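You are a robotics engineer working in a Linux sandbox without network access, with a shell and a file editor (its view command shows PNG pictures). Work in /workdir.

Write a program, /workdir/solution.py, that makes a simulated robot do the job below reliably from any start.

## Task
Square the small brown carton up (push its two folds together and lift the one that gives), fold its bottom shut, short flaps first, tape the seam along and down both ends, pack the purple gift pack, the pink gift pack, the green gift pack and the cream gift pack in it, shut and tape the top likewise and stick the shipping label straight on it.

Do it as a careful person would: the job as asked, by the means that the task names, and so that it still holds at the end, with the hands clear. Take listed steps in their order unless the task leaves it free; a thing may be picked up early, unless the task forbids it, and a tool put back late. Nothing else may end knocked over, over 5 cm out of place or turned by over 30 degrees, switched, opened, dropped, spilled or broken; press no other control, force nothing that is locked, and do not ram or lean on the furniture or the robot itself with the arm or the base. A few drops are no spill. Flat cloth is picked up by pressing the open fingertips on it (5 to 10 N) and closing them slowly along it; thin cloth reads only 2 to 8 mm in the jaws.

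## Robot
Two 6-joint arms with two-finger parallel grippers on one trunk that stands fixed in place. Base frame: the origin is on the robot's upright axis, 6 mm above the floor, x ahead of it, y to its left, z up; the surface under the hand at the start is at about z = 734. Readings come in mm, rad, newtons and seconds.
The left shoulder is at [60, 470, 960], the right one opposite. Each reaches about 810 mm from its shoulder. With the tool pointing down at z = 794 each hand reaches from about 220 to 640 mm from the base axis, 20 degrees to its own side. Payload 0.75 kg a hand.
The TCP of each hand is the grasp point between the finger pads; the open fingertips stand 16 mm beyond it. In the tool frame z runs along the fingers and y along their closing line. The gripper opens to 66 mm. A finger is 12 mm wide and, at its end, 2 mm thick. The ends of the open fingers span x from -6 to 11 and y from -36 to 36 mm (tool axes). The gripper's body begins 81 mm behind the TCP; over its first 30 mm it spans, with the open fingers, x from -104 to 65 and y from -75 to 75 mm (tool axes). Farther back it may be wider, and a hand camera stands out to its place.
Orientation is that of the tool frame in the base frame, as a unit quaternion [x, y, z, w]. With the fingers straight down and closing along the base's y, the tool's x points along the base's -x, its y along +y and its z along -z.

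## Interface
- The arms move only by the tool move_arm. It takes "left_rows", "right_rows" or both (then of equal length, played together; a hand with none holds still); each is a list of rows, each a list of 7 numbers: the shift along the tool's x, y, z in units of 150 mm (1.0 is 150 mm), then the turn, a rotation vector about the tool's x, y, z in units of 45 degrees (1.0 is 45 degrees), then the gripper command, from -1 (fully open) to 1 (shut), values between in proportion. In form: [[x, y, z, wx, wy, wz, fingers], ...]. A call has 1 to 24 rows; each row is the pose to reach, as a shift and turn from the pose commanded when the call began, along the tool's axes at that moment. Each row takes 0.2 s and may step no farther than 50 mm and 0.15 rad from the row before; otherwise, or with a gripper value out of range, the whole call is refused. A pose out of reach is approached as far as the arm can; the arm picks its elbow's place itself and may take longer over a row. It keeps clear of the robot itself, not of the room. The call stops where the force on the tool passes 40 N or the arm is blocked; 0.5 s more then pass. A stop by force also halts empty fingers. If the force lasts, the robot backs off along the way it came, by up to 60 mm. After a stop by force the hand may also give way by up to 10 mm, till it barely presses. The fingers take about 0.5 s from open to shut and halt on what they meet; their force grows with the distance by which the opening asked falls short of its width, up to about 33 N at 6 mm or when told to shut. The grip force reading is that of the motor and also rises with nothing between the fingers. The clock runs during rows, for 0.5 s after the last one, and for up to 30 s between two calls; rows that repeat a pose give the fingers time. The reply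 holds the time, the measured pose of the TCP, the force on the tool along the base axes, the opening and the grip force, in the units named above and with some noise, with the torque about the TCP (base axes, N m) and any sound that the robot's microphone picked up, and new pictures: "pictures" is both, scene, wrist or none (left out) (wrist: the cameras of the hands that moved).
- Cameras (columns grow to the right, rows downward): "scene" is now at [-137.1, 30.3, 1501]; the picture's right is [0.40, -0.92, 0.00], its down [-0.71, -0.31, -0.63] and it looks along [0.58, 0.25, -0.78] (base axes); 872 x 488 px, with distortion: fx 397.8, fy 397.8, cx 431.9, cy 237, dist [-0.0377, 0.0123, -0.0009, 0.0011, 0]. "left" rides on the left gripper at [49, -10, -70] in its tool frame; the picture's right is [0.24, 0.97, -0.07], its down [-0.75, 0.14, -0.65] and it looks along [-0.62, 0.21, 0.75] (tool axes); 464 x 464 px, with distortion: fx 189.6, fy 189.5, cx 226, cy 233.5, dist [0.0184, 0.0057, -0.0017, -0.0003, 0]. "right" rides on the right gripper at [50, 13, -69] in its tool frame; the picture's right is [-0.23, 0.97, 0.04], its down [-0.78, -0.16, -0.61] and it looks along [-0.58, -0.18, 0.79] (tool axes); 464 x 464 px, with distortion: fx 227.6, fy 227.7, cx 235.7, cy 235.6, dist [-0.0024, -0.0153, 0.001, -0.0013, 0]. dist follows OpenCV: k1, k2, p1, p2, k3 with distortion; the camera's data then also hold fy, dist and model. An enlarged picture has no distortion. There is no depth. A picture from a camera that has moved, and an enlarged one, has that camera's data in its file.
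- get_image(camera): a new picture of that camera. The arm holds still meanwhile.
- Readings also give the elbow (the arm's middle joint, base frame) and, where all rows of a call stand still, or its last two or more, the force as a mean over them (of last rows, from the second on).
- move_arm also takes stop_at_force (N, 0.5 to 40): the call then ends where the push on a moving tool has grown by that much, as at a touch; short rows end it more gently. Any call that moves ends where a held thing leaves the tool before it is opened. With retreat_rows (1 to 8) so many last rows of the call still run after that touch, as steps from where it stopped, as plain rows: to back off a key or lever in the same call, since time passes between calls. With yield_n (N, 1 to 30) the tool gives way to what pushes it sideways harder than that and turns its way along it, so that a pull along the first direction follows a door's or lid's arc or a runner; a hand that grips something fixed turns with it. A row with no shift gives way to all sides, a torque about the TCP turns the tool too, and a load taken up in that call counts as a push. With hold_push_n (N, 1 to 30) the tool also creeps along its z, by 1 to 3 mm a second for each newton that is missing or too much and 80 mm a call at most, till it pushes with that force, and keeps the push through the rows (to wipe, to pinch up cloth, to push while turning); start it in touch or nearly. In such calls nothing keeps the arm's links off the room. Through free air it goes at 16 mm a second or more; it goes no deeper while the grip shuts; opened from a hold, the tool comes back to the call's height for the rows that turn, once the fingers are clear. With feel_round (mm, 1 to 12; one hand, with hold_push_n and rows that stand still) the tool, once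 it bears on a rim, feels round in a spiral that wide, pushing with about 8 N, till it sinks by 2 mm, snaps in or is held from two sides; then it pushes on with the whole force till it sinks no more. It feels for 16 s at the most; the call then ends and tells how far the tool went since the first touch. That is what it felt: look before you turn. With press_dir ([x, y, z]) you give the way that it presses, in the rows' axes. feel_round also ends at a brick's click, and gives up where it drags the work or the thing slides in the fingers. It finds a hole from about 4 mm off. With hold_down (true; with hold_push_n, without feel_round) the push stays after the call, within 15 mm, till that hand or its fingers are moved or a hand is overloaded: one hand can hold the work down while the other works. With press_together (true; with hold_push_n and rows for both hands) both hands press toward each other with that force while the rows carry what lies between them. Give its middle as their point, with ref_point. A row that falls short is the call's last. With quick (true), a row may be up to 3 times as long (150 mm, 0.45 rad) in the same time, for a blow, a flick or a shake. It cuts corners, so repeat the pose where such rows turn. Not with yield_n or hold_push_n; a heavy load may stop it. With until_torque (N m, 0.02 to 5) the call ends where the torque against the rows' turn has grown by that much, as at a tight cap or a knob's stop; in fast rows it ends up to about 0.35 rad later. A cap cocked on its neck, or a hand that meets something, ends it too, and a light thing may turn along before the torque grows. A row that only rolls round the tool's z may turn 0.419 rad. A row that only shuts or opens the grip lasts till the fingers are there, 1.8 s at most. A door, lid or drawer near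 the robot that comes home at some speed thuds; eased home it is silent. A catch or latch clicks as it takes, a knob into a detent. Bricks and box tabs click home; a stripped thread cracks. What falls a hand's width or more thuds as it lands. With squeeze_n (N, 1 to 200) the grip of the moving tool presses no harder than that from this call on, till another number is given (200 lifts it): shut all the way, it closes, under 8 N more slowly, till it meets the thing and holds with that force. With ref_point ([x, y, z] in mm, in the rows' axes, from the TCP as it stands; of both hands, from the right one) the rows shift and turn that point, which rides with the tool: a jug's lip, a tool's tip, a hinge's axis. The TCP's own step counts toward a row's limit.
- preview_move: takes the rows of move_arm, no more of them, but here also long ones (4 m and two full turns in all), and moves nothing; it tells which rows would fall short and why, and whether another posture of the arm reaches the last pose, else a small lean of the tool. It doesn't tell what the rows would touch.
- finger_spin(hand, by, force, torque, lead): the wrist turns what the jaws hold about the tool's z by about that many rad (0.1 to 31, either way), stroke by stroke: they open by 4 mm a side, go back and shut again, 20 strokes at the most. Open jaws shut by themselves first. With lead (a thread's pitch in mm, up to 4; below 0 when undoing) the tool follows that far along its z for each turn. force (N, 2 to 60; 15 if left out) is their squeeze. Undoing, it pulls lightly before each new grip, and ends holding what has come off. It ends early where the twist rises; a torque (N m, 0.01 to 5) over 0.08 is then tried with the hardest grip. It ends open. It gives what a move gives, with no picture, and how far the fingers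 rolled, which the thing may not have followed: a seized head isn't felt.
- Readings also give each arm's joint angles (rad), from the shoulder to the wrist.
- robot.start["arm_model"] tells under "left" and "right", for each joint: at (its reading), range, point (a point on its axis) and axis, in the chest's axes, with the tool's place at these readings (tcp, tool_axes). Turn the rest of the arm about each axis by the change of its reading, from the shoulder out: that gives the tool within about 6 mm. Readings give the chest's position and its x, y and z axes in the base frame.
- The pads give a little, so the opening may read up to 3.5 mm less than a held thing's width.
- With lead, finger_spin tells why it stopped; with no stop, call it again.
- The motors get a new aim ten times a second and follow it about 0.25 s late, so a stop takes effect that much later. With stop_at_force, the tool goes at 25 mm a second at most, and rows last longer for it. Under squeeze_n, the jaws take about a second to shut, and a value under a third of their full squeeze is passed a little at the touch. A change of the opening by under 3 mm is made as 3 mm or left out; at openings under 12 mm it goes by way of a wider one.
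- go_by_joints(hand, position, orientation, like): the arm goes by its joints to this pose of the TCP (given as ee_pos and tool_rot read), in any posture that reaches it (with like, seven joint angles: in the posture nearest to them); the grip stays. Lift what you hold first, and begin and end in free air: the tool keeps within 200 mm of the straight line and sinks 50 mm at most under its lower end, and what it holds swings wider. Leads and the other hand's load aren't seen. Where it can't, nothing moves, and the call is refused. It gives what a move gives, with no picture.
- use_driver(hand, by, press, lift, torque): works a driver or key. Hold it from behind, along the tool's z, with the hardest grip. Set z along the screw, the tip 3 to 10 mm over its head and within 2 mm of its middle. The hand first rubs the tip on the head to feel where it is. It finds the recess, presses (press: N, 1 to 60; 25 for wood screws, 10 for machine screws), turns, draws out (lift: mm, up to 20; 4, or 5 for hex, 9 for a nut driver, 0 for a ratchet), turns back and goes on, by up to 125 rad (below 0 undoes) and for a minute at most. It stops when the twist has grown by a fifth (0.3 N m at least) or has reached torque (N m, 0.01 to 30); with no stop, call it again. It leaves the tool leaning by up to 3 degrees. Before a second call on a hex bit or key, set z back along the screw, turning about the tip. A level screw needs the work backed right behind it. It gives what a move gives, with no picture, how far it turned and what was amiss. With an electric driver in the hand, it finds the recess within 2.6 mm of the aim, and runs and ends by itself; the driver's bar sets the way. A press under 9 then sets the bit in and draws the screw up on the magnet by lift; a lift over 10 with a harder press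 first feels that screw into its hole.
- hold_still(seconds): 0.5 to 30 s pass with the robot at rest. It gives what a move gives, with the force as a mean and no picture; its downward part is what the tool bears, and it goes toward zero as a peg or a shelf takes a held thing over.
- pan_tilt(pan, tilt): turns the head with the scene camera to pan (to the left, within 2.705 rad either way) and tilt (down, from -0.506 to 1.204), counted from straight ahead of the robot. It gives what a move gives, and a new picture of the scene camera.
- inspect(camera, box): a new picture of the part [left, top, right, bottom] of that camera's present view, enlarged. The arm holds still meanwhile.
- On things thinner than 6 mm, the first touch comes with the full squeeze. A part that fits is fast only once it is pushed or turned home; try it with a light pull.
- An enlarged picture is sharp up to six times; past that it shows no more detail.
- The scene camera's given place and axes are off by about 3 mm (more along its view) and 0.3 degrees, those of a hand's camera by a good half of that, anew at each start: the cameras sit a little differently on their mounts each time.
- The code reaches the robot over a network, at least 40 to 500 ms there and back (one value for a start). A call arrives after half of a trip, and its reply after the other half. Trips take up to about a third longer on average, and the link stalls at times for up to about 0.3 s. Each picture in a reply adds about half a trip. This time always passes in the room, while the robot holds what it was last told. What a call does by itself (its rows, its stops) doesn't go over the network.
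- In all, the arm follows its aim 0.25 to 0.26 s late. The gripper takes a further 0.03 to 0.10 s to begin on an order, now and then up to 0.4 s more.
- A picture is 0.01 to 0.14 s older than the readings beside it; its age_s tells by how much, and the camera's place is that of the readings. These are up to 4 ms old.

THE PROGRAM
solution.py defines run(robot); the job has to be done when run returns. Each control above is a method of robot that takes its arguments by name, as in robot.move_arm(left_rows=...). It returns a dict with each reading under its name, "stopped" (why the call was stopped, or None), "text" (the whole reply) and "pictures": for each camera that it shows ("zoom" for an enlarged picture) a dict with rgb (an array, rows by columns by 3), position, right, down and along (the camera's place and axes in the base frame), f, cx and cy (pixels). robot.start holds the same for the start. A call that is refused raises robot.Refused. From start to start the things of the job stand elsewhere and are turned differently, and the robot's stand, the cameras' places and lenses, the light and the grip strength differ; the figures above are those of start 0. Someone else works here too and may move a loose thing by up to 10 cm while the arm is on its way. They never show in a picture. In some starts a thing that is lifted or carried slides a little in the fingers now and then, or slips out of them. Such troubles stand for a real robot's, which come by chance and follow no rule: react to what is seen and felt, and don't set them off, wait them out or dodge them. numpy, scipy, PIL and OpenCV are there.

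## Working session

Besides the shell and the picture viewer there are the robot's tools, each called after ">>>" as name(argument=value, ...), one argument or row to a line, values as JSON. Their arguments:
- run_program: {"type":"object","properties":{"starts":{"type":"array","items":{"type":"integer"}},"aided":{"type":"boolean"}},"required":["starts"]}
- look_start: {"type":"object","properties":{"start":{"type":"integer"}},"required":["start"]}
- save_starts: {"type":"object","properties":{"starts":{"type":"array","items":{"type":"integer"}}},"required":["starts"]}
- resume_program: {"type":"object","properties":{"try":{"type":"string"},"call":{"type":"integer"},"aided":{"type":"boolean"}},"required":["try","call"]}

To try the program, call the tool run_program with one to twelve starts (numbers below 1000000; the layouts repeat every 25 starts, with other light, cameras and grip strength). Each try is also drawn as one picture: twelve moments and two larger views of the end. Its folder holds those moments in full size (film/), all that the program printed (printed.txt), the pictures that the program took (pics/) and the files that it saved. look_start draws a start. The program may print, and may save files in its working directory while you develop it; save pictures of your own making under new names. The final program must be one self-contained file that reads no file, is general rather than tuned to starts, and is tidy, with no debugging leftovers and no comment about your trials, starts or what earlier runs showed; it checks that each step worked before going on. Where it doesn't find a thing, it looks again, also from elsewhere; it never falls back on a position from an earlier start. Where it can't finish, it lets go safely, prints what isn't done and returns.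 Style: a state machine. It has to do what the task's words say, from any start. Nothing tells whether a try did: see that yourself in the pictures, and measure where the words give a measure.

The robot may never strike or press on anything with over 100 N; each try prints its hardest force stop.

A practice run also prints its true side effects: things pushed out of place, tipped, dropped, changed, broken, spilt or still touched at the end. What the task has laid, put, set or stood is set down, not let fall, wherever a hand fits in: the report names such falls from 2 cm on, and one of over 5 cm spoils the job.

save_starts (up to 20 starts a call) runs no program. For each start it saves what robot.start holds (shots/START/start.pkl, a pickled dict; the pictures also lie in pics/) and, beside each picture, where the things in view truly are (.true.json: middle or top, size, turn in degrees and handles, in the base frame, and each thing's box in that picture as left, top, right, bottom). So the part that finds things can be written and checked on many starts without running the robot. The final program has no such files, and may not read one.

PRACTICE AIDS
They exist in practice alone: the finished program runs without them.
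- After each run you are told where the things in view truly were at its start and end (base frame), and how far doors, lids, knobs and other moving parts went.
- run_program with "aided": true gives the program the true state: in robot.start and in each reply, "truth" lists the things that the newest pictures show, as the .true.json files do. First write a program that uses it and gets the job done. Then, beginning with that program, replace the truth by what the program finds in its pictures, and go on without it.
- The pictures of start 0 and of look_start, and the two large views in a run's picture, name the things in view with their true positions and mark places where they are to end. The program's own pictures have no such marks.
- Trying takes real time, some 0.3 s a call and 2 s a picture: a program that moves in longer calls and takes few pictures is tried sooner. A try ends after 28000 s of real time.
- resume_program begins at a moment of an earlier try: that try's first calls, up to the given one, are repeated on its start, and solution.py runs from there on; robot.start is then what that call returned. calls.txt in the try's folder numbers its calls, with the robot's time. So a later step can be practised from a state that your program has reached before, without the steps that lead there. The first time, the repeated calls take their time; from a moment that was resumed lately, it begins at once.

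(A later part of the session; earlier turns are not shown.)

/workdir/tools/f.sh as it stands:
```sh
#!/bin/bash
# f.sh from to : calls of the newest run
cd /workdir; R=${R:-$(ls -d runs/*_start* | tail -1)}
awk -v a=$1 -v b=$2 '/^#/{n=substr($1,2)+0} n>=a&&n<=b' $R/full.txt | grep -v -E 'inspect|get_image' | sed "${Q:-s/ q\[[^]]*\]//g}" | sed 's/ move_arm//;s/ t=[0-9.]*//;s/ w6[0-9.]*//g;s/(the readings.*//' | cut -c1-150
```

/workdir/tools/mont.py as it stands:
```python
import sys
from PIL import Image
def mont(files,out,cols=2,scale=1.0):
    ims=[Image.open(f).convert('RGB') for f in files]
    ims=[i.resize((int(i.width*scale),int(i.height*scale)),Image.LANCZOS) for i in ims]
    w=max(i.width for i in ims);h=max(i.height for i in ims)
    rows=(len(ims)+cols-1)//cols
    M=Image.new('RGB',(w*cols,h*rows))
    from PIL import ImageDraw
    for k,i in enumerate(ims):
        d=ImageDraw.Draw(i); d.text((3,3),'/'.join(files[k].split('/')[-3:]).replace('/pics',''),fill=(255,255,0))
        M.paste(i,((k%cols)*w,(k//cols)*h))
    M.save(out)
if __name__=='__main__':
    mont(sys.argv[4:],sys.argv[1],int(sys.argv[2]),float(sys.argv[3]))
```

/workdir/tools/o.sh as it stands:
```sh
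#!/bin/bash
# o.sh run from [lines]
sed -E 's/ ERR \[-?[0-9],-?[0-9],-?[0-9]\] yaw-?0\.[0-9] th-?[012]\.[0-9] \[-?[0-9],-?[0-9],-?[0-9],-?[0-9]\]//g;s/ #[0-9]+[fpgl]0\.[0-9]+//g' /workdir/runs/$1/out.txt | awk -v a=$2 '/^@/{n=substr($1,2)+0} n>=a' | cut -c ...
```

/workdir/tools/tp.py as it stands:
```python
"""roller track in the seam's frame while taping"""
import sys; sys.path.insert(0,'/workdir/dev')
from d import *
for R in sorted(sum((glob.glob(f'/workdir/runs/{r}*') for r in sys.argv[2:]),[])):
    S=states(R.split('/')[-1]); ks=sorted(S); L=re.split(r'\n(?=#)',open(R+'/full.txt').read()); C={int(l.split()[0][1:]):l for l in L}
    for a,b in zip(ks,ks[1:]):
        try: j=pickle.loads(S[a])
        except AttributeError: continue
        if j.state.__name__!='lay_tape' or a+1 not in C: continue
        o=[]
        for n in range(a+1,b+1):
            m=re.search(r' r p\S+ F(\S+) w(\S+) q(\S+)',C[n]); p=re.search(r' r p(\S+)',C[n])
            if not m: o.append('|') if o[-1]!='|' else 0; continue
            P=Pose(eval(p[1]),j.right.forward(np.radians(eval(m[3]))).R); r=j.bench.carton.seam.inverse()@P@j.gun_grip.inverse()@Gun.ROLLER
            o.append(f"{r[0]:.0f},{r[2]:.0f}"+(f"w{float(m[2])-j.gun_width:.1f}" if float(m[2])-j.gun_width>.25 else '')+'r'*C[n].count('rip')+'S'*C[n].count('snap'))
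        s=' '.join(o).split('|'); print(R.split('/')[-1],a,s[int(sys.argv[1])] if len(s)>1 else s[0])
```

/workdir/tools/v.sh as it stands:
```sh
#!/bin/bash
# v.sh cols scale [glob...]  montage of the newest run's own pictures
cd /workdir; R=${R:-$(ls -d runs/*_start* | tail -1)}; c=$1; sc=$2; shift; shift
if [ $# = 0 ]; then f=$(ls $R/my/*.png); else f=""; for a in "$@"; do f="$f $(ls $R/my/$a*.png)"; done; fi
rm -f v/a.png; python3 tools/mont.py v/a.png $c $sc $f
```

View /workdir/v/a.png

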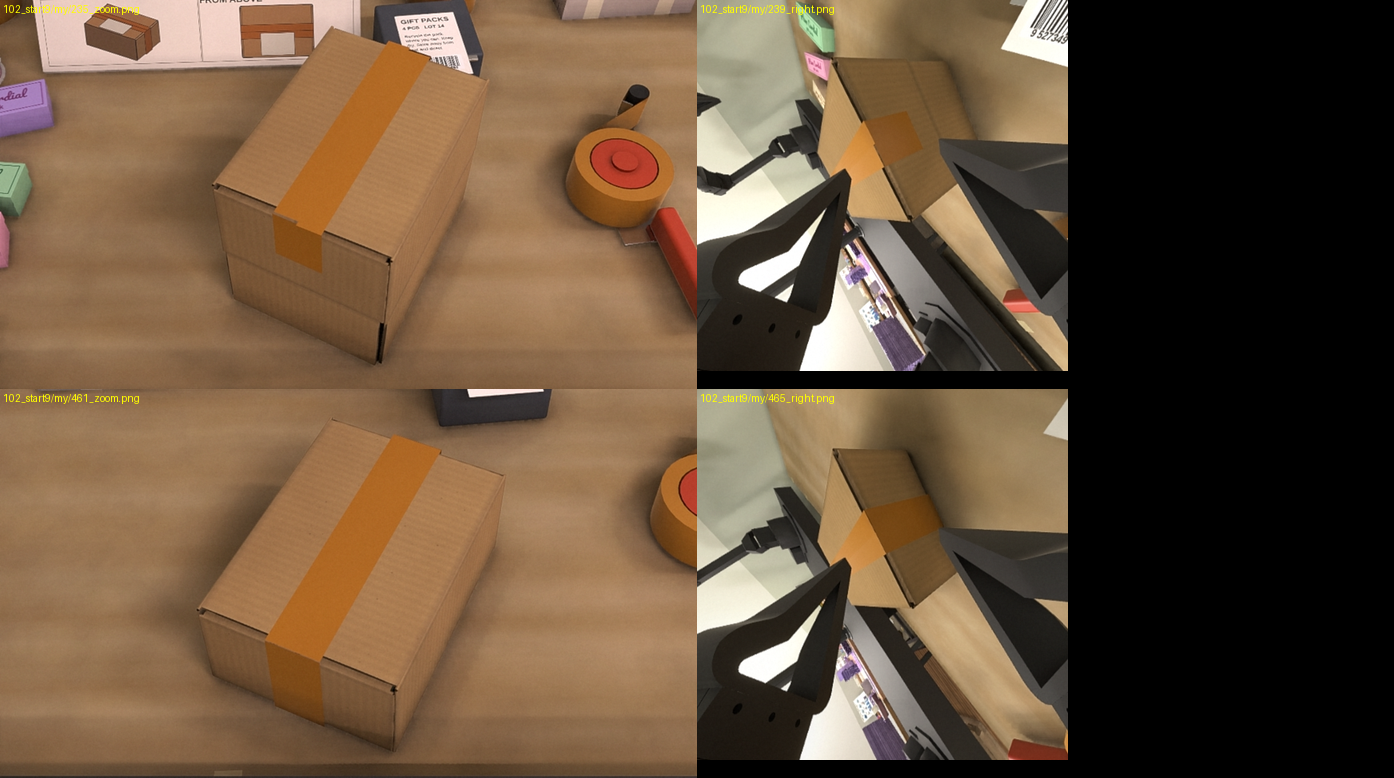

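>>> run_program(
  starts=[4,6,10,11,0,1],
  aided=true,
)

```text
start 4: the program ran to its end; ended at 1143 s after 613 calls; force stops 0; side effects: none; picture: runs/104_start4/film.png
truly, at the start (base frame, mm): small brown carton middle [349.0, 58.0, 746.0], turned -74.0 degrees; purple gift pack middle [294.0, 342.0, 760.0], turned -81.0 degrees; small brown carton inside top [306.0, 46.0, 833.0], turned -74.0 degrees; pink gift pack middle [384.0, 307.0, 760.0], turned -93.0 degrees; green gift pack middle [513.0, 172.0, 760.0], turned -79.0 degrees; cream gift pack middle [592.0, 333.0, 760.0], turned -57.0 degrees; shipping label middle [596.0, -272.0, 819.0], turned -73.0 degrees; small brown carton front bottom flap middle [259.0, 32.0, 746.0], turned to 0.0 degrees (shut 90.0, open 0.0); small brown carton left bottom flap middle [253.0, 67.0, 753.0], turned to 0.0 degrees (shut 90.0, open 0.0); small brown carton back bottom flap middle [306.0, -131.0, 756.0], turned to 0.0 degrees (shut 90.0, open 0.0); small brown carton left wall middle [339.0, 92.0, 753.0], turned to 2.0 degrees (shut 90.0, open 0.0); small brown carton back wall middle [396.0, -105.0, 756.0], turned to 178.0 degrees (shut 90.0, open 0.0); small brown carton front top flap middle [439.0, 84.0, 746.0], turned to 0.0 degrees (shut 90.0, open 0.0); small brown carton left top flap middle [425.0, 117.0, 753.0], turned to 0.0 degrees (shut 90.0, open 0.0); small brown carton back top flap middle [486.0, -79.0, 756.0], turned to 0.0 degrees (shut 90.0, open 0.0); red tape gun middle [354.0, -353.0, 773.0], turned 61.0 degrees
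truly, at the end (base frame, mm): small brown carton middle [396.0, -5.0, 797.0], turned -176.0 degrees; purple gift pack middle [328.0, 76.0, 768.0], turned -87.0 degrees; small brown carton inside top [390.0, 82.0, 752.0], turned -176.0 degrees; pink gift pack middle [391.0, 99.0, 764.0], turned 92.0 degrees; green gift pack middle [317.0, 77.0, 800.0], turned 94.0 degrees; cream gift pack middle [381.0, 91.0, 797.0], turned -86.0 degrees; shipping label middle [557.0, -283.0, 798.0], turned -73.0 degrees; red tape gun middle [360.0, -349.0, 773.0], turned 60.0 degrees; white liner pad middle [401.0, -710.0, 758.0], turned -90.0 degrees; small brown carton back wall middle [384.0, 168.0, 796.0], turned to 90.1 degrees (shut 90.0, open 0.0); small brown carton back top flap middle [387.0, 125.0, 847.0], turned to 90.1 degrees (shut 90.0, open 0.0)
truly, parts that move: small brown carton front bottom flap turns from 90 (shut) to 0 (open) degrees: 0 at the start, -0.2 to 90.4 on the way, 90 at the end; small brown carton left bottom flap turns from 90 (shut) to 0 (open) degrees: 0 at the start, -0.4 to 163.7 on the way, 89.7 at the end; small brown carton back bottom flap turns from 90 (shut) to 0 (open) degrees: 0 at the start, 0 to 90.3 on the way, 90 at the end; small brown carton left wall turns from 90 (shut) to 0 (open) degrees: 2 at the start, 2 to 134.5 on the way, 89.9 at the end; small brown carton back wall turns from 90 (shut) to 0 (open) degrees: 178 at the start, 45.5 to 178 on the way, 90.1 at the end; small brown carton front top flap turns from 90 (shut) to 0 (open) degrees: 0 at the start, -33 to 90.3 on the way, 90.1 at the end; small brown carton left top flap turns from 90 (shut) to 0 (open) degrees: 0 at the start, 0 to 160.1 on the way, 89.9 at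 the end; small brown carton back top flap turns from 90 (shut) to 0 (open) degrees: 0 at the start, -31.9 to 90.2 on the way, 90.1 at the end

start 6: the program ran to its end; ended at 1206 s after 582 calls; force stops 0; side effects: none; picture: runs/104_start6/film.png
truly, at the start (base frame, mm): small brown carton middle [354.0, 74.0, 749.0], turned -92.0 degrees; purple gift pack middle [530.0, 365.0, 766.0], turned -71.0 degrees; small brown carton inside top [309.0, 76.0, 836.0], turned -92.0 degrees; pink gift pack middle [256.0, 331.0, 766.0], turned -67.0 degrees; green gift pack middle [412.0, 406.0, 766.0], turned 58.0 degrees; cream gift pack middle [561.0, 96.0, 766.0], turned -92.0 degrees; shipping label middle [582.0, -240.0, 822.0], turned -92.0 degrees; small brown carton back wall middle [347.0, -95.0, 759.0], turned to 178.0 degrees (shut 90.0, open 0.0); small brown carton back top flap middle [441.0, -99.0, 759.0], turned to 0.0 degrees (shut 90.0, open 0.0); small brown carton back bottom flap middle [253.0, -92.0, 759.0], turned to 0.0 degrees (shut 90.0, open 0.0); small brown carton left wall middle [355.0, 109.0, 756.0], turned to 2.0 degrees (shut 90.0, open 0.0); small brown carton front top flap middle [448.0, 71.0, 749.0], turned to 0.0 degrees (shut 90.0, open 0.0); small brown carton front bottom flap middle [260.0, 78.0, 749.0], turned to 0.0 degrees (shut 90.0, open 0.0); small brown carton left top flap middle [445.0, 106.0, 756.0], turned to 0.0 degrees (shut 90.0, open 0.0); small brown carton left bottom flap middle [265.0, 113.0, 756.0], turned to 0.0 degrees (shut 90.0, open 0.0); label feeder middle [608.0, -241.0, 785.0], turned -92.0 degrees
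truly, at the end (base frame, mm): small brown carton middle [363.0, -100.0, 884.0], turned -25.0 degrees; purple gift pack middle [530.0, 365.0, 766.0], turned -71.0 degrees; small brown carton inside top [399.0, -22.0, 928.0], turned -25.0 degrees; pink gift pack middle [256.0, 331.0, 766.0], turned -67.0 degrees; green gift pack middle [412.0, 406.0, 766.0], turned 58.0 degrees; cream gift pack middle [285.0, 491.0, 766.0], turned 90.0 degrees; shipping label middle [582.0, -240.0, 822.0], turned -92.0 degrees; red tape gun middle [373.0, -384.0, 776.0], turned 66.0 degrees; white liner pad middle [424.0, -694.0, 760.0], turned -86.0 degrees; small brown carton front bottom flap middle [381.0, -61.0, 934.0], turned to 90.2 degrees (shut 90.0, open 0.0)
truly, parts that move: small brown carton back wall turns from 90 (shut) to 0 (open) degrees: 178 at the start, 50.3 to 178 on the way, 92.1 at the end; small brown carton back top flap turns from 90 (shut) to 0 (open) degrees: 0 at the start, -0.4 to 3.3 on the way, 0.1 at the end; small brown carton back bottom flap turns from 90 (shut) to 0 (open) degrees: 0 at the start, -2.4 to 90.3 on the way, 90.3 at the end; small brown carton left wall turns from 90 (shut) to 0 (open) degrees: 2 at the start, 2 to 129.7 on the way, 87.9 at the end; small brown carton front top flap turns from 90 (shut) to 0 (open) degrees: 0 at the start, -2.9 to 0.6 on the way, 0.4 at the end; small brown carton front bottom flap turns from 90 (shut) to 0 (open) degrees: 0 at the start, -3 to 90.4 on the way, 90.2 at the end; small brown carton left top flap turns from 90 (shut) to 0 (open) degrees: 0 at the start, 0 to 0.1 on the way, 0.1 at the end; small brown carton left bottom flap turns from 90 (shut) to 0 (open) degrees: 0 at the start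, 0 to 160.9 on the way, 95.3 at the end

start 10: the program ran to its end; ended at 1062 s after 539 calls; force stops 0; side effects: none; picture: runs/104_start10/film.png
truly, at the start (base frame, mm): small brown carton middle [459.0, 102.0, 746.0], turned -90.0 degrees; purple gift pack middle [666.0, 204.0, 762.0], turned -91.0 degrees; small brown carton inside top [415.0, 101.0, 833.0], turned -90.0 degrees; pink gift pack middle [570.0, 388.0, 762.0], turned -126.0 degrees; green gift pack middle [426.0, 408.0, 762.0], turned -95.0 degrees; cream gift pack middle [287.0, 374.0, 762.0], turned -97.0 degrees; shipping label middle [648.0, -204.0, 819.0], turned -91.0 degrees; small brown carton back bottom flap middle [367.0, -69.0, 756.0], turned to 0.0 degrees (shut 90.0, open 0.0); small brown carton back wall middle [461.0, -68.0, 756.0], turned to 178.0 degrees (shut 90.0, open 0.0); small brown carton front bottom flap middle [366.0, 101.0, 746.0], turned to 0.0 degrees (shut 90.0, open 0.0); small brown carton left bottom flap middle [369.0, 136.0, 753.0], turned to 0.0 degrees (shut 90.0, open 0.0); small brown carton back top flap middle [555.0, -67.0, 756.0], turned to 0.0 degrees (shut 90.0, open 0.0); red tape gun middle [430.0, -260.0, 773.0], turned -1.0 degrees; small brown carton left wall middle [459.0, 137.0, 753.0], turned to 2.0 degrees (shut 90.0, open 0.0); small brown carton front top flap middle [553.0, 102.0, 746.0], turned to 0.0 degrees (shut 90.0, open 0.0); small brown carton left top flap middle [549.0, 137.0, 753.0], turned to 0.0 degrees (shut 90.0, open 0.0)
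truly, at the end (base frame, mm): small brown carton middle [393.0, 0.0, 797.0], turned -175.0 degrees; purple gift pack middle [325.0, 78.0, 769.0], turned -84.0 degrees; pink gift pack middle [386.0, 88.0, 765.0], turned -87.0 degrees; green gift pack middle [313.0, 78.0, 804.0], turned -85.0 degrees; cream gift pack middle [377.0, 87.0, 801.0], turned -86.0 degrees; shipping label middle [387.0, 46.0, 850.0], turned -85.0 degrees; red tape gun middle [433.0, -263.0, 773.0], turned -3.0 degrees; white liner pad middle [475.0, -635.0, 758.0], turned -88.0 degrees; small brown carton back wall middle [378.0, 173.0, 797.0], turned to 90.2 degrees (shut 90.0, open 0.0); small brown carton back top flap middle [381.0, 130.0, 847.0], turned to 90.0 degrees (shut 90.0, open 0.0)
truly, parts that move: small brown carton back bottom flap turns from 90 (shut) to 0 (open) degrees: 0 at the start, 0 to 90 on the way, 90 at the end; small brown carton back wall turns from 90 (shut) to 0 (open) degrees: 178 at the start, 45.7 to 178 on the way, 90.2 at the end; small brown carton front bottom flap turns from 90 (shut) to 0 (open) degrees: 0 at the start, -0.9 to 90.4 on the way, 90 at the end; small brown carton left bottom flap turns from 90 (shut) to 0 (open) degrees: 0 at the start, -1.1 to 163.4 on the way, 89.7 at the end; small brown carton back top flap turns from 90 (shut) to 0 (open) degrees: 0 at the start, -32 to 90 on the way, 90 at the end; small brown carton left wall turns from 90 (shut) to 0 (open) degrees: 2 at the start, 2 to 134.3 on the way, 89.8 at the end; small brown carton front top flap turns from 90 (shut) to 0 (open) degrees: 0 at the start, -32.3 to 90.3 on the way, 90.1 at the end; small brown carton left top flap turns from 90 (shut) to 0 (open) degrees: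 0 at the start, 0 to 160 on the way, 89.9 at the end

start 11: the program ran to its end; ended at 1277 s after 541 calls; force stops 0; side effects: none; picture: runs/104_start11/film.png
truly, at the start (base frame, mm): small brown carton middle [387.0, 170.0, 746.0], turned -61.0 degrees; purple gift pack middle [467.0, 467.0, 763.0], turned 86.0 degrees; small brown carton inside top [347.0, 149.0, 833.0], turned -61.0 degrees; pink gift pack middle [399.0, 444.0, 763.0], turned -90.0 degrees; green gift pack middle [555.0, 512.0, 763.0], turned -95.0 degrees; cream gift pack middle [280.0, 416.0, 763.0], turned -89.0 degrees; shipping label middle [622.0, -161.0, 820.0], turned -95.0 degrees; small brown carton back bottom flap middle [386.0, -24.0, 756.0], turned to 0.0 degrees (shut 90.0, open 0.0); small brown carton back wall middle [468.0, 21.0, 756.0], turned to 178.0 degrees (shut 90.0, open 0.0); small brown carton front bottom flap middle [304.0, 125.0, 746.0], turned to 0.0 degrees (shut 90.0, open 0.0); small brown carton left bottom flap middle [291.0, 158.0, 753.0], turned to 0.0 degrees (shut 90.0, open 0.0); small brown carton left wall middle [370.0, 201.0, 753.0], turned to 2.0 degrees (shut 90.0, open 0.0); small brown carton back top flap middle [550.0, 66.0, 756.0], turned to 0.0 degrees (shut 90.0, open 0.0); small brown carton front top flap middle [469.0, 215.0, 746.0], turned to 0.0 degrees (shut 90.0, open 0.0); small brown carton left top flap middle [449.0, 244.0, 753.0], turned to 0.0 degrees (shut 90.0, open 0.0); red tape gun middle [392.0, -271.0, 774.0], turned -13.0 degrees
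truly, at the end (base frame, mm): small brown carton middle [392.0, -3.0, 797.0], turned -175.0 degrees; purple gift pack middle [322.0, 79.0, 770.0], turned 96.0 degrees; pink gift pack middle [384.0, 82.0, 767.0], turned -85.0 degrees; green gift pack middle [309.0, 82.0, 807.0], turned -84.0 degrees; cream gift pack middle [374.0, 83.0, 803.0], turned -85.0 degrees; shipping label middle [387.0, 43.0, 850.0], turned -85.0 degrees; red tape gun middle [393.0, -275.0, 774.0], turned -15.0 degrees; white liner pad middle [480.0, -590.0, 757.0], turned -85.0 degrees; small brown carton back wall middle [375.0, 169.0, 797.0], turned to 91.0 degrees (shut 90.0, open 0.0); small brown carton back top flap middle [379.0, 126.0, 848.0], turned to 90.2 degrees (shut 90.0, open 0.0); grey tray blank fourth wall middle [428.0, -735.0, 753.0], turned to 24.5 degrees (shut 90.0, open 0.0)
truly, parts that move: small brown carton back bottom flap turns from 90 (shut) to 0 (open) degrees: 0 at the start, 0 to 90.4 on the way, 90 at the end; small brown carton back wall turns from 90 (shut) to 0 (open) degrees: 178 at the start, 47.2 to 178 on the way, 91 at the end; small brown carton front bottom flap turns from 90 (shut) to 0 (open) degrees: 0 at the start, -0.7 to 90.5 on the way, 90 at the end; small brown carton left bottom flap turns from 90 (shut) to 0 (open) degrees: 0 at the start, -0.9 to 163.5 on the way, 91.9 at the end; small brown carton left wall turns from 90 (shut) to 0 (open) degrees: 2 at the start, 2 to 132.8 on the way, 89 at the end; small brown carton back top flap turns from 90 (shut) to 0 (open) degrees: 0 at the start, -32 to 90.3 on the way, 90.2 at the end; small brown carton front top flap turns from 90 (shut) to 0 (open) degrees: 0 at the start, -32.5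 to 90.3 on the way, 90.2 at the end; small brown carton left top flap turns from 90 (shut) to 0 (open) degrees: 0 at the start, 0 to 161.4 on the way, 89.9 at the end

start 0: the program ran to its end; ended at 1168 s after 575 calls; force stops 0; side effects: none; picture: runs/104_start0/film.png
truly, at the start (base frame, mm): small brown carton middle [398.0, 157.0, 735.0], turned -92.0 degrees; purple gift pack middle [483.0, 373.0, 751.0], turned -100.0 degrees; small brown carton inside top [354.0, 159.0, 822.0], turned -92.0 degrees; pink gift pack middle [607.0, 362.0, 751.0], turned -56.0 degrees; green gift pack middle [389.0, 376.0, 751.0], turned 70.0 degrees; cream gift pack middle [292.0, 419.0, 751.0], turned 89.0 degrees; shipping label middle [625.0, -158.0, 809.0], turned -92.0 degrees; small brown carton back bottom flap middle [297.0, -9.0, 745.0], turned to 0.0 degrees (shut 90.0, open 0.0); small brown carton back wall middle [391.0, -13.0, 745.0], turned to 178.0 degrees (shut 90.0, open 0.0); small brown carton front bottom flap middle [305.0, 161.0, 735.0], turned to 0.0 degrees (shut 90.0, open 0.0); small brown carton left bottom flap middle [310.0, 196.0, 742.0], turned to 0.0 degrees (shut 90.0, open 0.0); small brown carton back top flap middle [485.0, -17.0, 745.0], turned to 0.0 degrees (shut 90.0, open 0.0); small brown carton left wall middle [400.0, 192.0, 742.0], turned to 2.0 degrees (shut 90.0, open 0.0); small brown carton front top flap middle [492.0, 153.0, 735.0], turned to 0.0 degrees (shut 90.0, open 0.0); small brown carton left top flap middle [490.0, 188.0, 742.0], turned to 0.0 degrees (shut 90.0, open 0.0); red tape gun middle [396.0, -294.0, 763.0], turned 60.0 degrees
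truly, at the end (base frame, mm): small brown carton middle [393.0, 3.0, 786.0], turned -175.0 degrees; purple gift pack middle [327.0, 83.0, 758.0], turned -85.0 degrees; pink gift pack middle [387.0, 100.0, 754.0], turned -88.0 degrees; green gift pack middle [317.0, 82.0, 792.0], turned 94.0 degrees; cream gift pack middle [379.0, 89.0, 788.0], turned 93.0 degrees; shipping label middle [387.0, 53.0, 839.0], turned -86.0 degrees; red tape gun middle [398.0, -293.0, 763.0], turned 60.0 degrees; white liner pad middle [466.0, -612.0, 748.0], turned -86.0 degrees; small brown carton back wall middle [377.0, 176.0, 786.0], turned to 90.7 degrees (shut 90.0, open 0.0); small brown carton back top flap middle [381.0, 133.0, 837.0], turned to 90.0 degrees (shut 90.0, open 0.0)
truly, parts that move: small brown carton back bottom flap turns from 90 (shut) to 0 (open) degrees: 0 at the start, 0 to 90 on the way, 90 at the end; small brown carton back wall turns from 90 (shut) to 0 (open) degrees: 178 at the start, 45.4 to 178 on the way, 90.7 at the end; small brown carton front bottom flap turns from 90 (shut) to 0 (open) degrees: 0 at the start, 0 to 90.3 on the way, 90 at the end; small brown carton left bottom flap turns from 90 (shut) to 0 (open) degrees: 0 at the start, -1.6 to 163.7 on the way, 89.7 at the end; small brown carton back top flap turns from 90 (shut) to 0 (open) degrees: 0 at the start, -40.4 to 90 on the way, 90 at the end; small brown carton left wall turns from 90 (shut) to 0 (open) degrees: 2 at the start, 2 to 134.6 on the way, 89.3 at the end; small brown carton front top flap turns from 90 (shut) to 0 (open) degrees: 0 at the start, -40.3 to 90.3 on the way, 90.1 at the end; small brown carton left top flap turns from 90 (shut) to 0 (open) degrees: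 0 at the start, 0 to 161.2 on the way, 89.8 at the end

start 1: the program ran to its end; ended at 1107 s after 508 calls; force stops 0; side effects: none; picture: runs/104_start1/film.png
truly, at the start (base frame, mm): small brown carton middle [378.0, 60.0, 737.0], turned -99.0 degrees; purple gift pack middle [364.0, 347.0, 752.0], turned -127.0 degrees; small brown carton inside top [334.0, 67.0, 824.0], turned -99.0 degrees; pink gift pack middle [479.0, 327.0, 752.0], turned -82.0 degrees; green gift pack middle [597.0, 325.0, 752.0], turned -115.0 degrees; cream gift pack middle [710.0, 328.0, 752.0], turned -96.0 degrees; shipping label middle [672.0, -265.0, 811.0], turned -93.0 degrees; small brown carton back wall middle [352.0, -108.0, 747.0], turned to 178.0 degrees (shut 90.0, open 0.0); small brown carton back bottom flap middle [260.0, -94.0, 747.0], turned to 0.0 degrees (shut 90.0, open 0.0); small brown carton back top flap middle [445.0, -122.0, 747.0], turned to 0.0 degrees (shut 90.0, open 0.0); small brown carton left wall middle [383.0, 95.0, 744.0], turned to 2.0 degrees (shut 90.0, open 0.0); small brown carton front bottom flap middle [285.0, 74.0, 737.0], turned to 0.0 degrees (shut 90.0, open 0.0); small brown carton front top flap middle [471.0, 46.0, 737.0], turned to 0.0 degrees (shut 90.0, open 0.0); small brown carton left bottom flap middle [294.0, 108.0, 744.0], turned to 0.0 degrees (shut 90.0, open 0.0); small brown carton left top flap middle [472.0, 81.0, 744.0], turned to 0.0 degrees (shut 90.0, open 0.0); red tape gun middle [443.0, -438.0, 765.0], turned 4.0 degrees
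truly, at the end (base frame, mm): small brown carton middle [395.0, -2.0, 788.0], turned -175.0 degrees; purple gift pack middle [325.0, 77.0, 759.0], turned -86.0 degrees; pink gift pack middle [389.0, 87.0, 755.0], turned -87.0 degrees; green gift pack middle [315.0, 75.0, 791.0], turned -85.0 degrees; cream gift pack middle [377.0, 88.0, 788.0], turned -87.0 degrees; shipping label middle [388.0, 39.0, 841.0], turned -86.0 degrees; red tape gun middle [450.0, -437.0, 765.0], turned 4.0 degrees; small brown carton back wall middle [379.0, 171.0, 788.0], turned to 90.7 degrees (shut 90.0, open 0.0); small brown carton back top flap middle [383.0, 128.0, 839.0], turned to 90.1 degrees (shut 90.0, open 0.0)
truly, parts that move: small brown carton back wall turns from 90 (shut) to 0 (open) degrees: 178 at the start, 45.4 to 178 on the way, 90.7 at the end; small brown carton back bottom flap turns from 90 (shut) to 0 (open) degrees: 0 at the start, 0 to 90.2 on the way, 90 at the end; small brown carton back top flap turns from 90 (shut) to 0 (open) degrees: 0 at the start, -48.7 to 90.2 on the way, 90.1 at the end; small brown carton left wall turns from 90 (shut) to 0 (open) degrees: 2 at the start, 2 to 134.6 on the way, 89.3 at the end; small brown carton front bottom flap turns from 90 (shut) to 0 (open) degrees: 0 at the start, -0.3 to 90.4 on the way, 90 at the end; small brown carton front top flap turns from 90 (shut) to 0 (open) degrees: 0 at the start, -48.3 to 90.3 on the way, 90.2 at the end; small brown carton left bottom flap turns from 90 (shut) to 0 (open) degrees: 0 at the start, -0.9 to 163.3 on the way, 90.3 at the end; small brown carton left top flap turns from 90 (shut) to 0 (open) degrees: 0 at the start, 0 to 160 on the way, 89.9 at the end
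```

```bash
cd /workdir; cat > tools/s.sh <<'E'
#!/bin/bash
# s.sh runNo : troubles of each try
for d in /workdir/runs/$1_*; do echo "== $(basename $d) $(tail -1 $d/out.txt | cut -c1-100) peak $(grep -oE ' F[0-9]+ ' $d/out.txt | tr -d ' F' | sort -n | tail -1)"; grep -vE '^@|swing$' $d/out.txt | cut -c1-150 | uniq -c | head -${2:-8}; done
E
chmod +x tools/s.sh; tools/s.sh 104
```

```text
== 104_start0 @575 END [] peak 39
      1 lay_tape: the tape did not take
== 104_start1 @508 END [] peak 29
== 104_start10 @539 END [] peak 27
== 104_start11 @541 END [] peak 37
== 104_start4 @613 END ['stick the label on'] peak 31
      1    #67 L749 !! stopped in row 6 (left hand): the held thing left the tool
      1 letting go: stopped in row 6 (left hand): the held thing left the tool
      1    #539 L782 !! stopped in row 9 (right hand): the held thing left the tool
      1 check_label: the label is not on the carton
      5 take_label: the shipping label is not to be seen
== 104_start6 @582 END ['shut and tape its bottom'] peak 26
      1 check_tape: tape covers 31% of the seam, 0% and 100% of the ends
      2 check_tape: tape covers 44% of the seam, 0% and 100% of the ends
      1 check_tape: tape covers 53% of the seam, 0% and 100% of the ends
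      1 check_tape: tape covers 53% of the seam, 100% and 100% of the ends
```

```bash
cd /workdir && python3 tools/tp.py 0 104 | cut -c1-200;  python3 tools/tp.py 1 104 | cut -c1-170; grep -E "check_tape F|take_gun" runs/104_start6/out.txt | sed -E 's/ERR[^#]*//g' | cut -c1-220
```

```text
104_start0 216 156,-61 132,-58 127,-58 127,-57w0.3 122,-56w0.7 120,-12w0.7rr 104,9r 83,10r 52,9rr 
104_start0 442 154,-64 128,-55 129,-56 122,-57w0.3 122,-56w0.3 115,-57w0.7 116,-14w0.7 161,31 156,-63 131,-54 130,-56 123,-59w0.3 120,-58w0.3 120,-57w0.7 112,-55w1.1 112,-12w1.1 163,33 284,41 229,-59 
104_start0 483 153,-64 132,-56r 128,-55 124,-57w0.3 117,-57w0.7 118,-15w0.7rrS 115,-1w0.3r 82,2w0.3r 50,2w0.3rr 
104_start1 194 155,-63 134,-58 127,-57w0.4 126,-12w0.4rr 106,12r 85,10r 49,9r 
104_start1 417 152,-65 128,-55r 128,-56w0.4 127,-12w0.4rr 103,7r 87,5r 50,6rr 
104_start10 222 157,-62 132,-58w0.4 130,-12w0.4rr 102,16r 95,12w0.4 50,9w0.4rr 
104_start10 452 156,-63 129,-57w0.4r 131,-12w0.4rrS 106,9r 93,7r 50,6rr 
104_start11 226 155,-61 133,-59 124,-57w0.4 124,-13w0.6r 104,11rr 92,10r 52,9rr 
104_start11 452 156,-63 126,-58r 128,-57w0.4 125,-12w0.6rS 102,9rr 86,7r 49,6rr 
104_start4 233 158,-64 132,-57w0.4 127,-11w0.4rr 104,12r 89,6r 49,7rr 
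104_start4 463 158,-65 133,-56r 125,-55w0.4rS 127,-10w0.6rS 104,10rrr 88,7rr 49,6rr 
104_start6 211 155,-64 130,-56w0.6r 125,-8w0.6rr 103,-2 85,-4r 49,-3rr 
104_start6 291 154,-63 130,-57w0.6r 125,-6w0.6r 103,-3 83,-5rr 48,-4r 
104_start6 371 155,-61 132,-58w0.6r 128,-9w0.6r 105,-1r 85,-3 47,-4rS 
104_start6 450 154,-62 131,-58w0.6r 124,-7w0.6r 105,-1r 84,-3 50,-3r 
104_start6 530 156,-64 130,-56w0.6r 125,-6w0.6r 102,-2 89,-3 48,-4 
104_start0 216  -41,8rrr -116,6rrrr -152,-11 -135,-16 -131,-11r -129,-6w0.3 -124,-1w0.7 -120,-3w1.1 -116,-3w1.7r -116,-37w1.7r -116,-42w1.7S -183,13w1.7 -113,65w1.7 -101,
104_start0 442 154,-64 128,-55 129,-56 122,-57w0.3 122,-56w0.3 115,-57w0.7 116,-14w0.7 161,31 156,-63 131,-54 130,-56 123,-59w0.3 120,-58w0.3 120,-57w0.7 112,-55w1.1 112,
104_start0 483  -41,1w0.3rrr -118,-1w0.7rrrr -151,-13 -135,-15 -133,-13r -128,-7w0.3 -124,-2w0.7 -124,-3w1.1 -119,-5w1.4 -118,-43w1.7rrS -117,-46w1.7 -116,-44w1.7S -179,1
104_start1 194  -39,11rrrr -118,5rrrr -152,-10 -142,-20 -131,-8w0.8r -127,-4w1.1 -124,-3w1.1r -123,-5w1.9 -119,-38w1.9r -118,-42w1.9S -182,14w1.9 -109,67w0.8 -100,69w0.8
104_start1 417  -44,7rrr -118,5rrrr -154,-12 -139,-16 -133,-10r -128,-3w0.8 -127,-5w1.1 -122,-2w1.5 -120,-40w1.9rrS -116,-43w1.9S -179,15w1.9 -113,66w0.8 -102,67w0.8
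104_start10 222  -41,8w0.4rrr -115,7w0.4rrrr -154,-14 -141,-19 -133,-9w0.7r -128,-4w1.1 -124,-1w1.4 -123,-39w1.8r -121,-40w1.8 -122,-40w1.8S -182,16w1.8 -114,67w1.4 -102,
104_start10 452  -43,6rrr -117,4w0.4rrrr -151,-9 -134,-17 -131,-10w0.4r -126,-4w0.7 -127,-4w0.7 -123,-6w1.4 -120,-40w1.4rrS -117,-42w1.4 -119,-41w1.4S -180,16w1.4 -112,66
104_start11 226  -43,5w0.3rr -117,4w0.5rrrr -154,-12 -135,-16 -129,-9w0.5 -126,-5w0.9r -124,-3w1.2 -120,-7w1.6r -118,-37w1.7r -114,-40w1.8 -118,-43w1.7 -119,-42w1.7 -122,
104_start11 452  -45,4w0.3rrr -117,3w0.3rrrr -151,-9 -136,-14 -132,-10w0.5r -126,-3w1.0 -123,-5w1.3 -118,-37w1.7r -118,-43w1.7 -119,-43w1.7 -118,-43w1.7 -120,-40w1.7 -180
104_start4 233  -45,4rrr -117,4rrrr -155,-11 -137,-19 -131,-11 -127,-7w0.9 -123,-3w1.3r -119,-37w1.3r -117,-38w1.3 -119,-40w1.3 -120,-39w1.3 -122,-39w1.3 -184,15w1.1 -114
104_start4 463  -41,6rrr -117,1rrrr -153,-10 -135,-17 -130,-11 -126,-5w0.6 -124,-4w0.9r -121,-5w1.1 -116,-4w1.5 -114,-41w2.0rrS -112,-43w2.0 -112,-43w2.0 -114,-42w2.0 -11
104_start6 211  -46,-3S -126,-12 -152,-13 -129,-12 -122,-8 -118,-4 -113,-3 -110,-2 -98,2 -96,-22w1.5 -99,-23w1.8 -100,-22w1.8 -102,-21w1.8 -101,-19w1.8 -180,-2w0.9 -182,4
104_start6 291  -47,-2 -126,-10rS -152,-10 -129,-17 -123,-6 -117,1 -109,0 -105,0 -99,-1 -96,-28w2.1 -101,-29w2.7 -102,-28w2.7 -100,-24w2.7 -99,-22w2.7 -180,-10w1.5S -180,
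104_start6 371  -46,-4 -121,-3rrS -153,-13 -128,-14 -124,-7 -122,-5 -110,1 -105,2 -97,2 -94,-24w2.1 -100,-28w2.4 -100,-25w2.7 -102,-25w2.7 -99,-20w2.7 -180,-9w1.2 -181,-2
104_start6 450  -47,-4 -127,-11rrS -151,-12 -130,-16 -123,-6 -123,-6 -110,3 -105,3 -98,2 -94,-24w2.1 -101,-27w2.4 -101,-25w2.4 -100,-22w2.4 -100,-20w2.7 -179,-8w1.2 -181,
104_start6 530  -45,-2S -127,-9rr -151,-10 -129,-15 -123,-6 -123,-4 -123,-6 -121,-4 -121,-3w0.3 -113,-43w0.3r -113,-46w0.3 -112,-44w0.3 -115,-45w0.3S -182,8w0.3 -112,64 -
@196 take_gun F16 1s #197C0.76 #199g0.75 #200S0.85 #204S0.81[1,0,0] #211H0.86[-2,0,-5][0,1,0]rollerErr[10,-10,-12]
@255 check_tape F13 1s #256C0.72 #256C0.72[90,90,89,91] #257C0.73 #257T..............................<==#### #258C0.71 #258T...... #262T=#
@275 take_gun F16 1s #276C0.72 #278g0.75 #279S0.85 #283S0.82[1,0,0] #291H0.86[-3,0,-5][0,1,0]rollerErr[12,-9,-12]
@335 check_tape F14 1s #336C0.73 #336C0.70[90,87,88,91] #337C0.72 #337T=#>.......................<==#### #338C0.72 #338T...... #342T=#
@355 take_gun F16 1s #356C0.72 #358g0.74 #359S0.85 #363S0.82[1,-1,0] #371H0.86[-2,0,-5][0,1,0]rollerErr[11,-9,-12]
@415 check_tape F11 1s #416C0.72 #416C0.69[90,87,88,91] #417C0.70 #417T=#>.......................<==#### #418C0.73 #418T...... #422T=#
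@435 take_gun F16 1s #436C0.70 #438g0.73 #439S0.84 #443S0.78[1,0,0] #450H0.86[-2,0,-5][0,1,0]rollerErr[10,-10,-12]
@494 check_tape F14 1s #495C0.71 #495C0.50[88,85,92,26] #496C0.73 #496T==>...................<==#### #497C0.72 #497T...... #501T=#
@514 take_gun F15 1s #515C0.65 #517g0.76 #518S0.85 #522S0.82[2,0,0] #530H0.86[0,0,-4][0,1,0]rollerErr[11,-8,-12]
@572 check_tape F11 1s #573C0.72 #573C0.69[90,88,88,89] #574C0.72 #574T==>...................<==#### #575C0.70 #575T=# #579T=#
```

```bash
cd /workdir && R=runs/104_start4 tools/f.sh 533 541;  tools/o.sh 104_start4 525 3; ls runs/104_start4/my | awk -F_ '$1>530 && $1<560' | grep png | tr '\n' ' '; ls runs/104_start6/my | awk -F_ '$1>280 && $1<330' | grep png | tr '\n' ' '
```

```text
#533 L777 r p[527,-292,869] F[-5,-1,1] w24.0
#535 L779 r p[545,-287,828] F[-6,-2,1] w24.0
#536 L780 r p[547,-287,830] F[-1,-1,-2] w24.0
#537 L780 r p[547,-287,830] F[0,0,-3] w24.0
#538 L781 r p[556,-283,856] F[4,0,5] w0.0
#539 L782 r p[508,-298,876] F[-1,-1,0] w0.0
   !! ['stopped in row 9 (right hand): the held thing left the tool; the commanded pose is now the measured one']
#540 L782 r p[461,-313,998] F[1,0,-4] w0.0
@529 take_label F6 0s #531S0.84[-3,2,2] #534S0.76[-3,1,2] #541X0.44
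   #544 swing
   #554 swing
531_zoom.png 534_right.png 541_right.png 542_zoom.png 546_zoom.png 283_right.png 291_right.png 
```

```bash
cd /workdir; R=runs/104_start4 tools/v.sh 2 0.8 531_ 534_ 541_ 546_; grep -h "calibrate_arms" runs/104*/out.txt | cut -c1-200
```

```text
@19 calibrate_arms F8 9s #40cal0.68 [-1.  0.6 -0.8 3.1 -0.3 1.6] [ 1.2 0.7 -0.8 -3.3 -1.4 0.6][2,-2,4] #41f0.48
@19 calibrate_arms F7 7s #39cal0.63 [-0.7 -0.8 0.9 3.1 -2.  1.9] [ 0.1 1.2 -1.2 -2.2 1.6 -1.8][-2,0,1] #40f0.44
@19 calibrate_arms F9 9s #43cal0.67 [ 0.  0.2 -0.1 0. -1.8 1.6] [-0.4 0.3 -0.6 1. -0.7 4.8][9,2,-2] #44f0.47
@19 calibrate_arms F9 8s #44cal0.68 [ 1.1 0.  0.1 -2.7 -2.1 4.3] [-0.4 0.5 -0.4 0.7 -0.2 -1.4][5,0,0] #45f0.42
@19 calibrate_arms F7 8s #39cal0.71 [-0.4 -0.7 0.7 1.9 -0.7 1.1] [-1.7 0.5 -0.8 3.8 2.  0.2][0,3,1] #40f0.32
@19 calibrate_arms F7 8s #39cal0.59 [ 1.8 0.8 -0.6 -4. -2.2 -2.1] [ 0.1 1.  0.6 -1.1 -0.4 -0.8][14,-5,-4] #40f0.36
```

View /workdir/v/a.png

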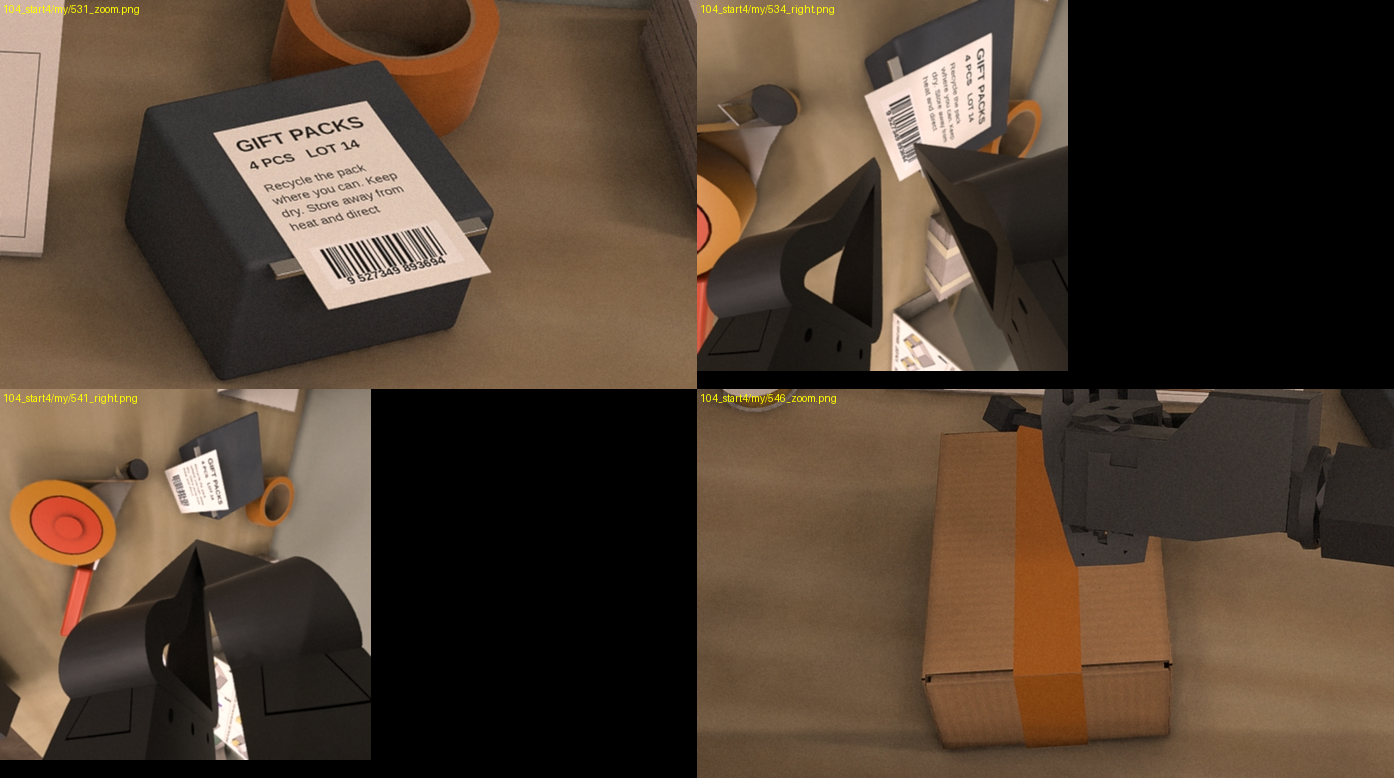

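```bash
cd /workdir && for d in runs/09[6-9]* runs/10[24]*; do echo -n "$(basename $d | sed 's/_start/s/') $(grep -o 'rollerErr[^ ]*' $d/out.txt | head -2| sed 's/rollerErr//' | tr '\n' ' '); "; done; echo; R=runs/104_start6 tools/v.sh 2 1 291_ 276_
```

```text
096s3 [-1,-10,-6] [4,0,1] ; 096s5 [5,6,1] [6,7,0] ; 096s6 [14,-8,4] [14,-12,4] ; 096s7 [3,-5,0] [3,-5,-2] ; 096s8 [4,7,0] [4,3,1] ; 097s7 ; 098s3 [4,3,0] [4,4,1] ; 098s4 [5,4,1] ; 098s6 ; 098s7 [3,-1,0] [4,1,-1] ; 098s9 ; 099s10 ; 099s11 [6,5,-1] [6,3,-1] ; 099s4 ; 099s6 ; 099s9 [0,-1,2] ; 102s10 ; 102s11 ; 102s4 ; 102s6 ; 102s9 [-1,1,2] [3,2,1] ; 104s0 [2,-6,-1] [-6,-18,-2] ; 104s1 [5,-6,-2] [6,-4,-2] ; 104s10 [4,-2,0] [2,-3,0] ; 104s11 [7,3,0] [6,3,-1] ; 104s4 [4,2,1] [5,5,0] ; 104s6 [10,-10,-12] [12,-9,-12] ; 
```

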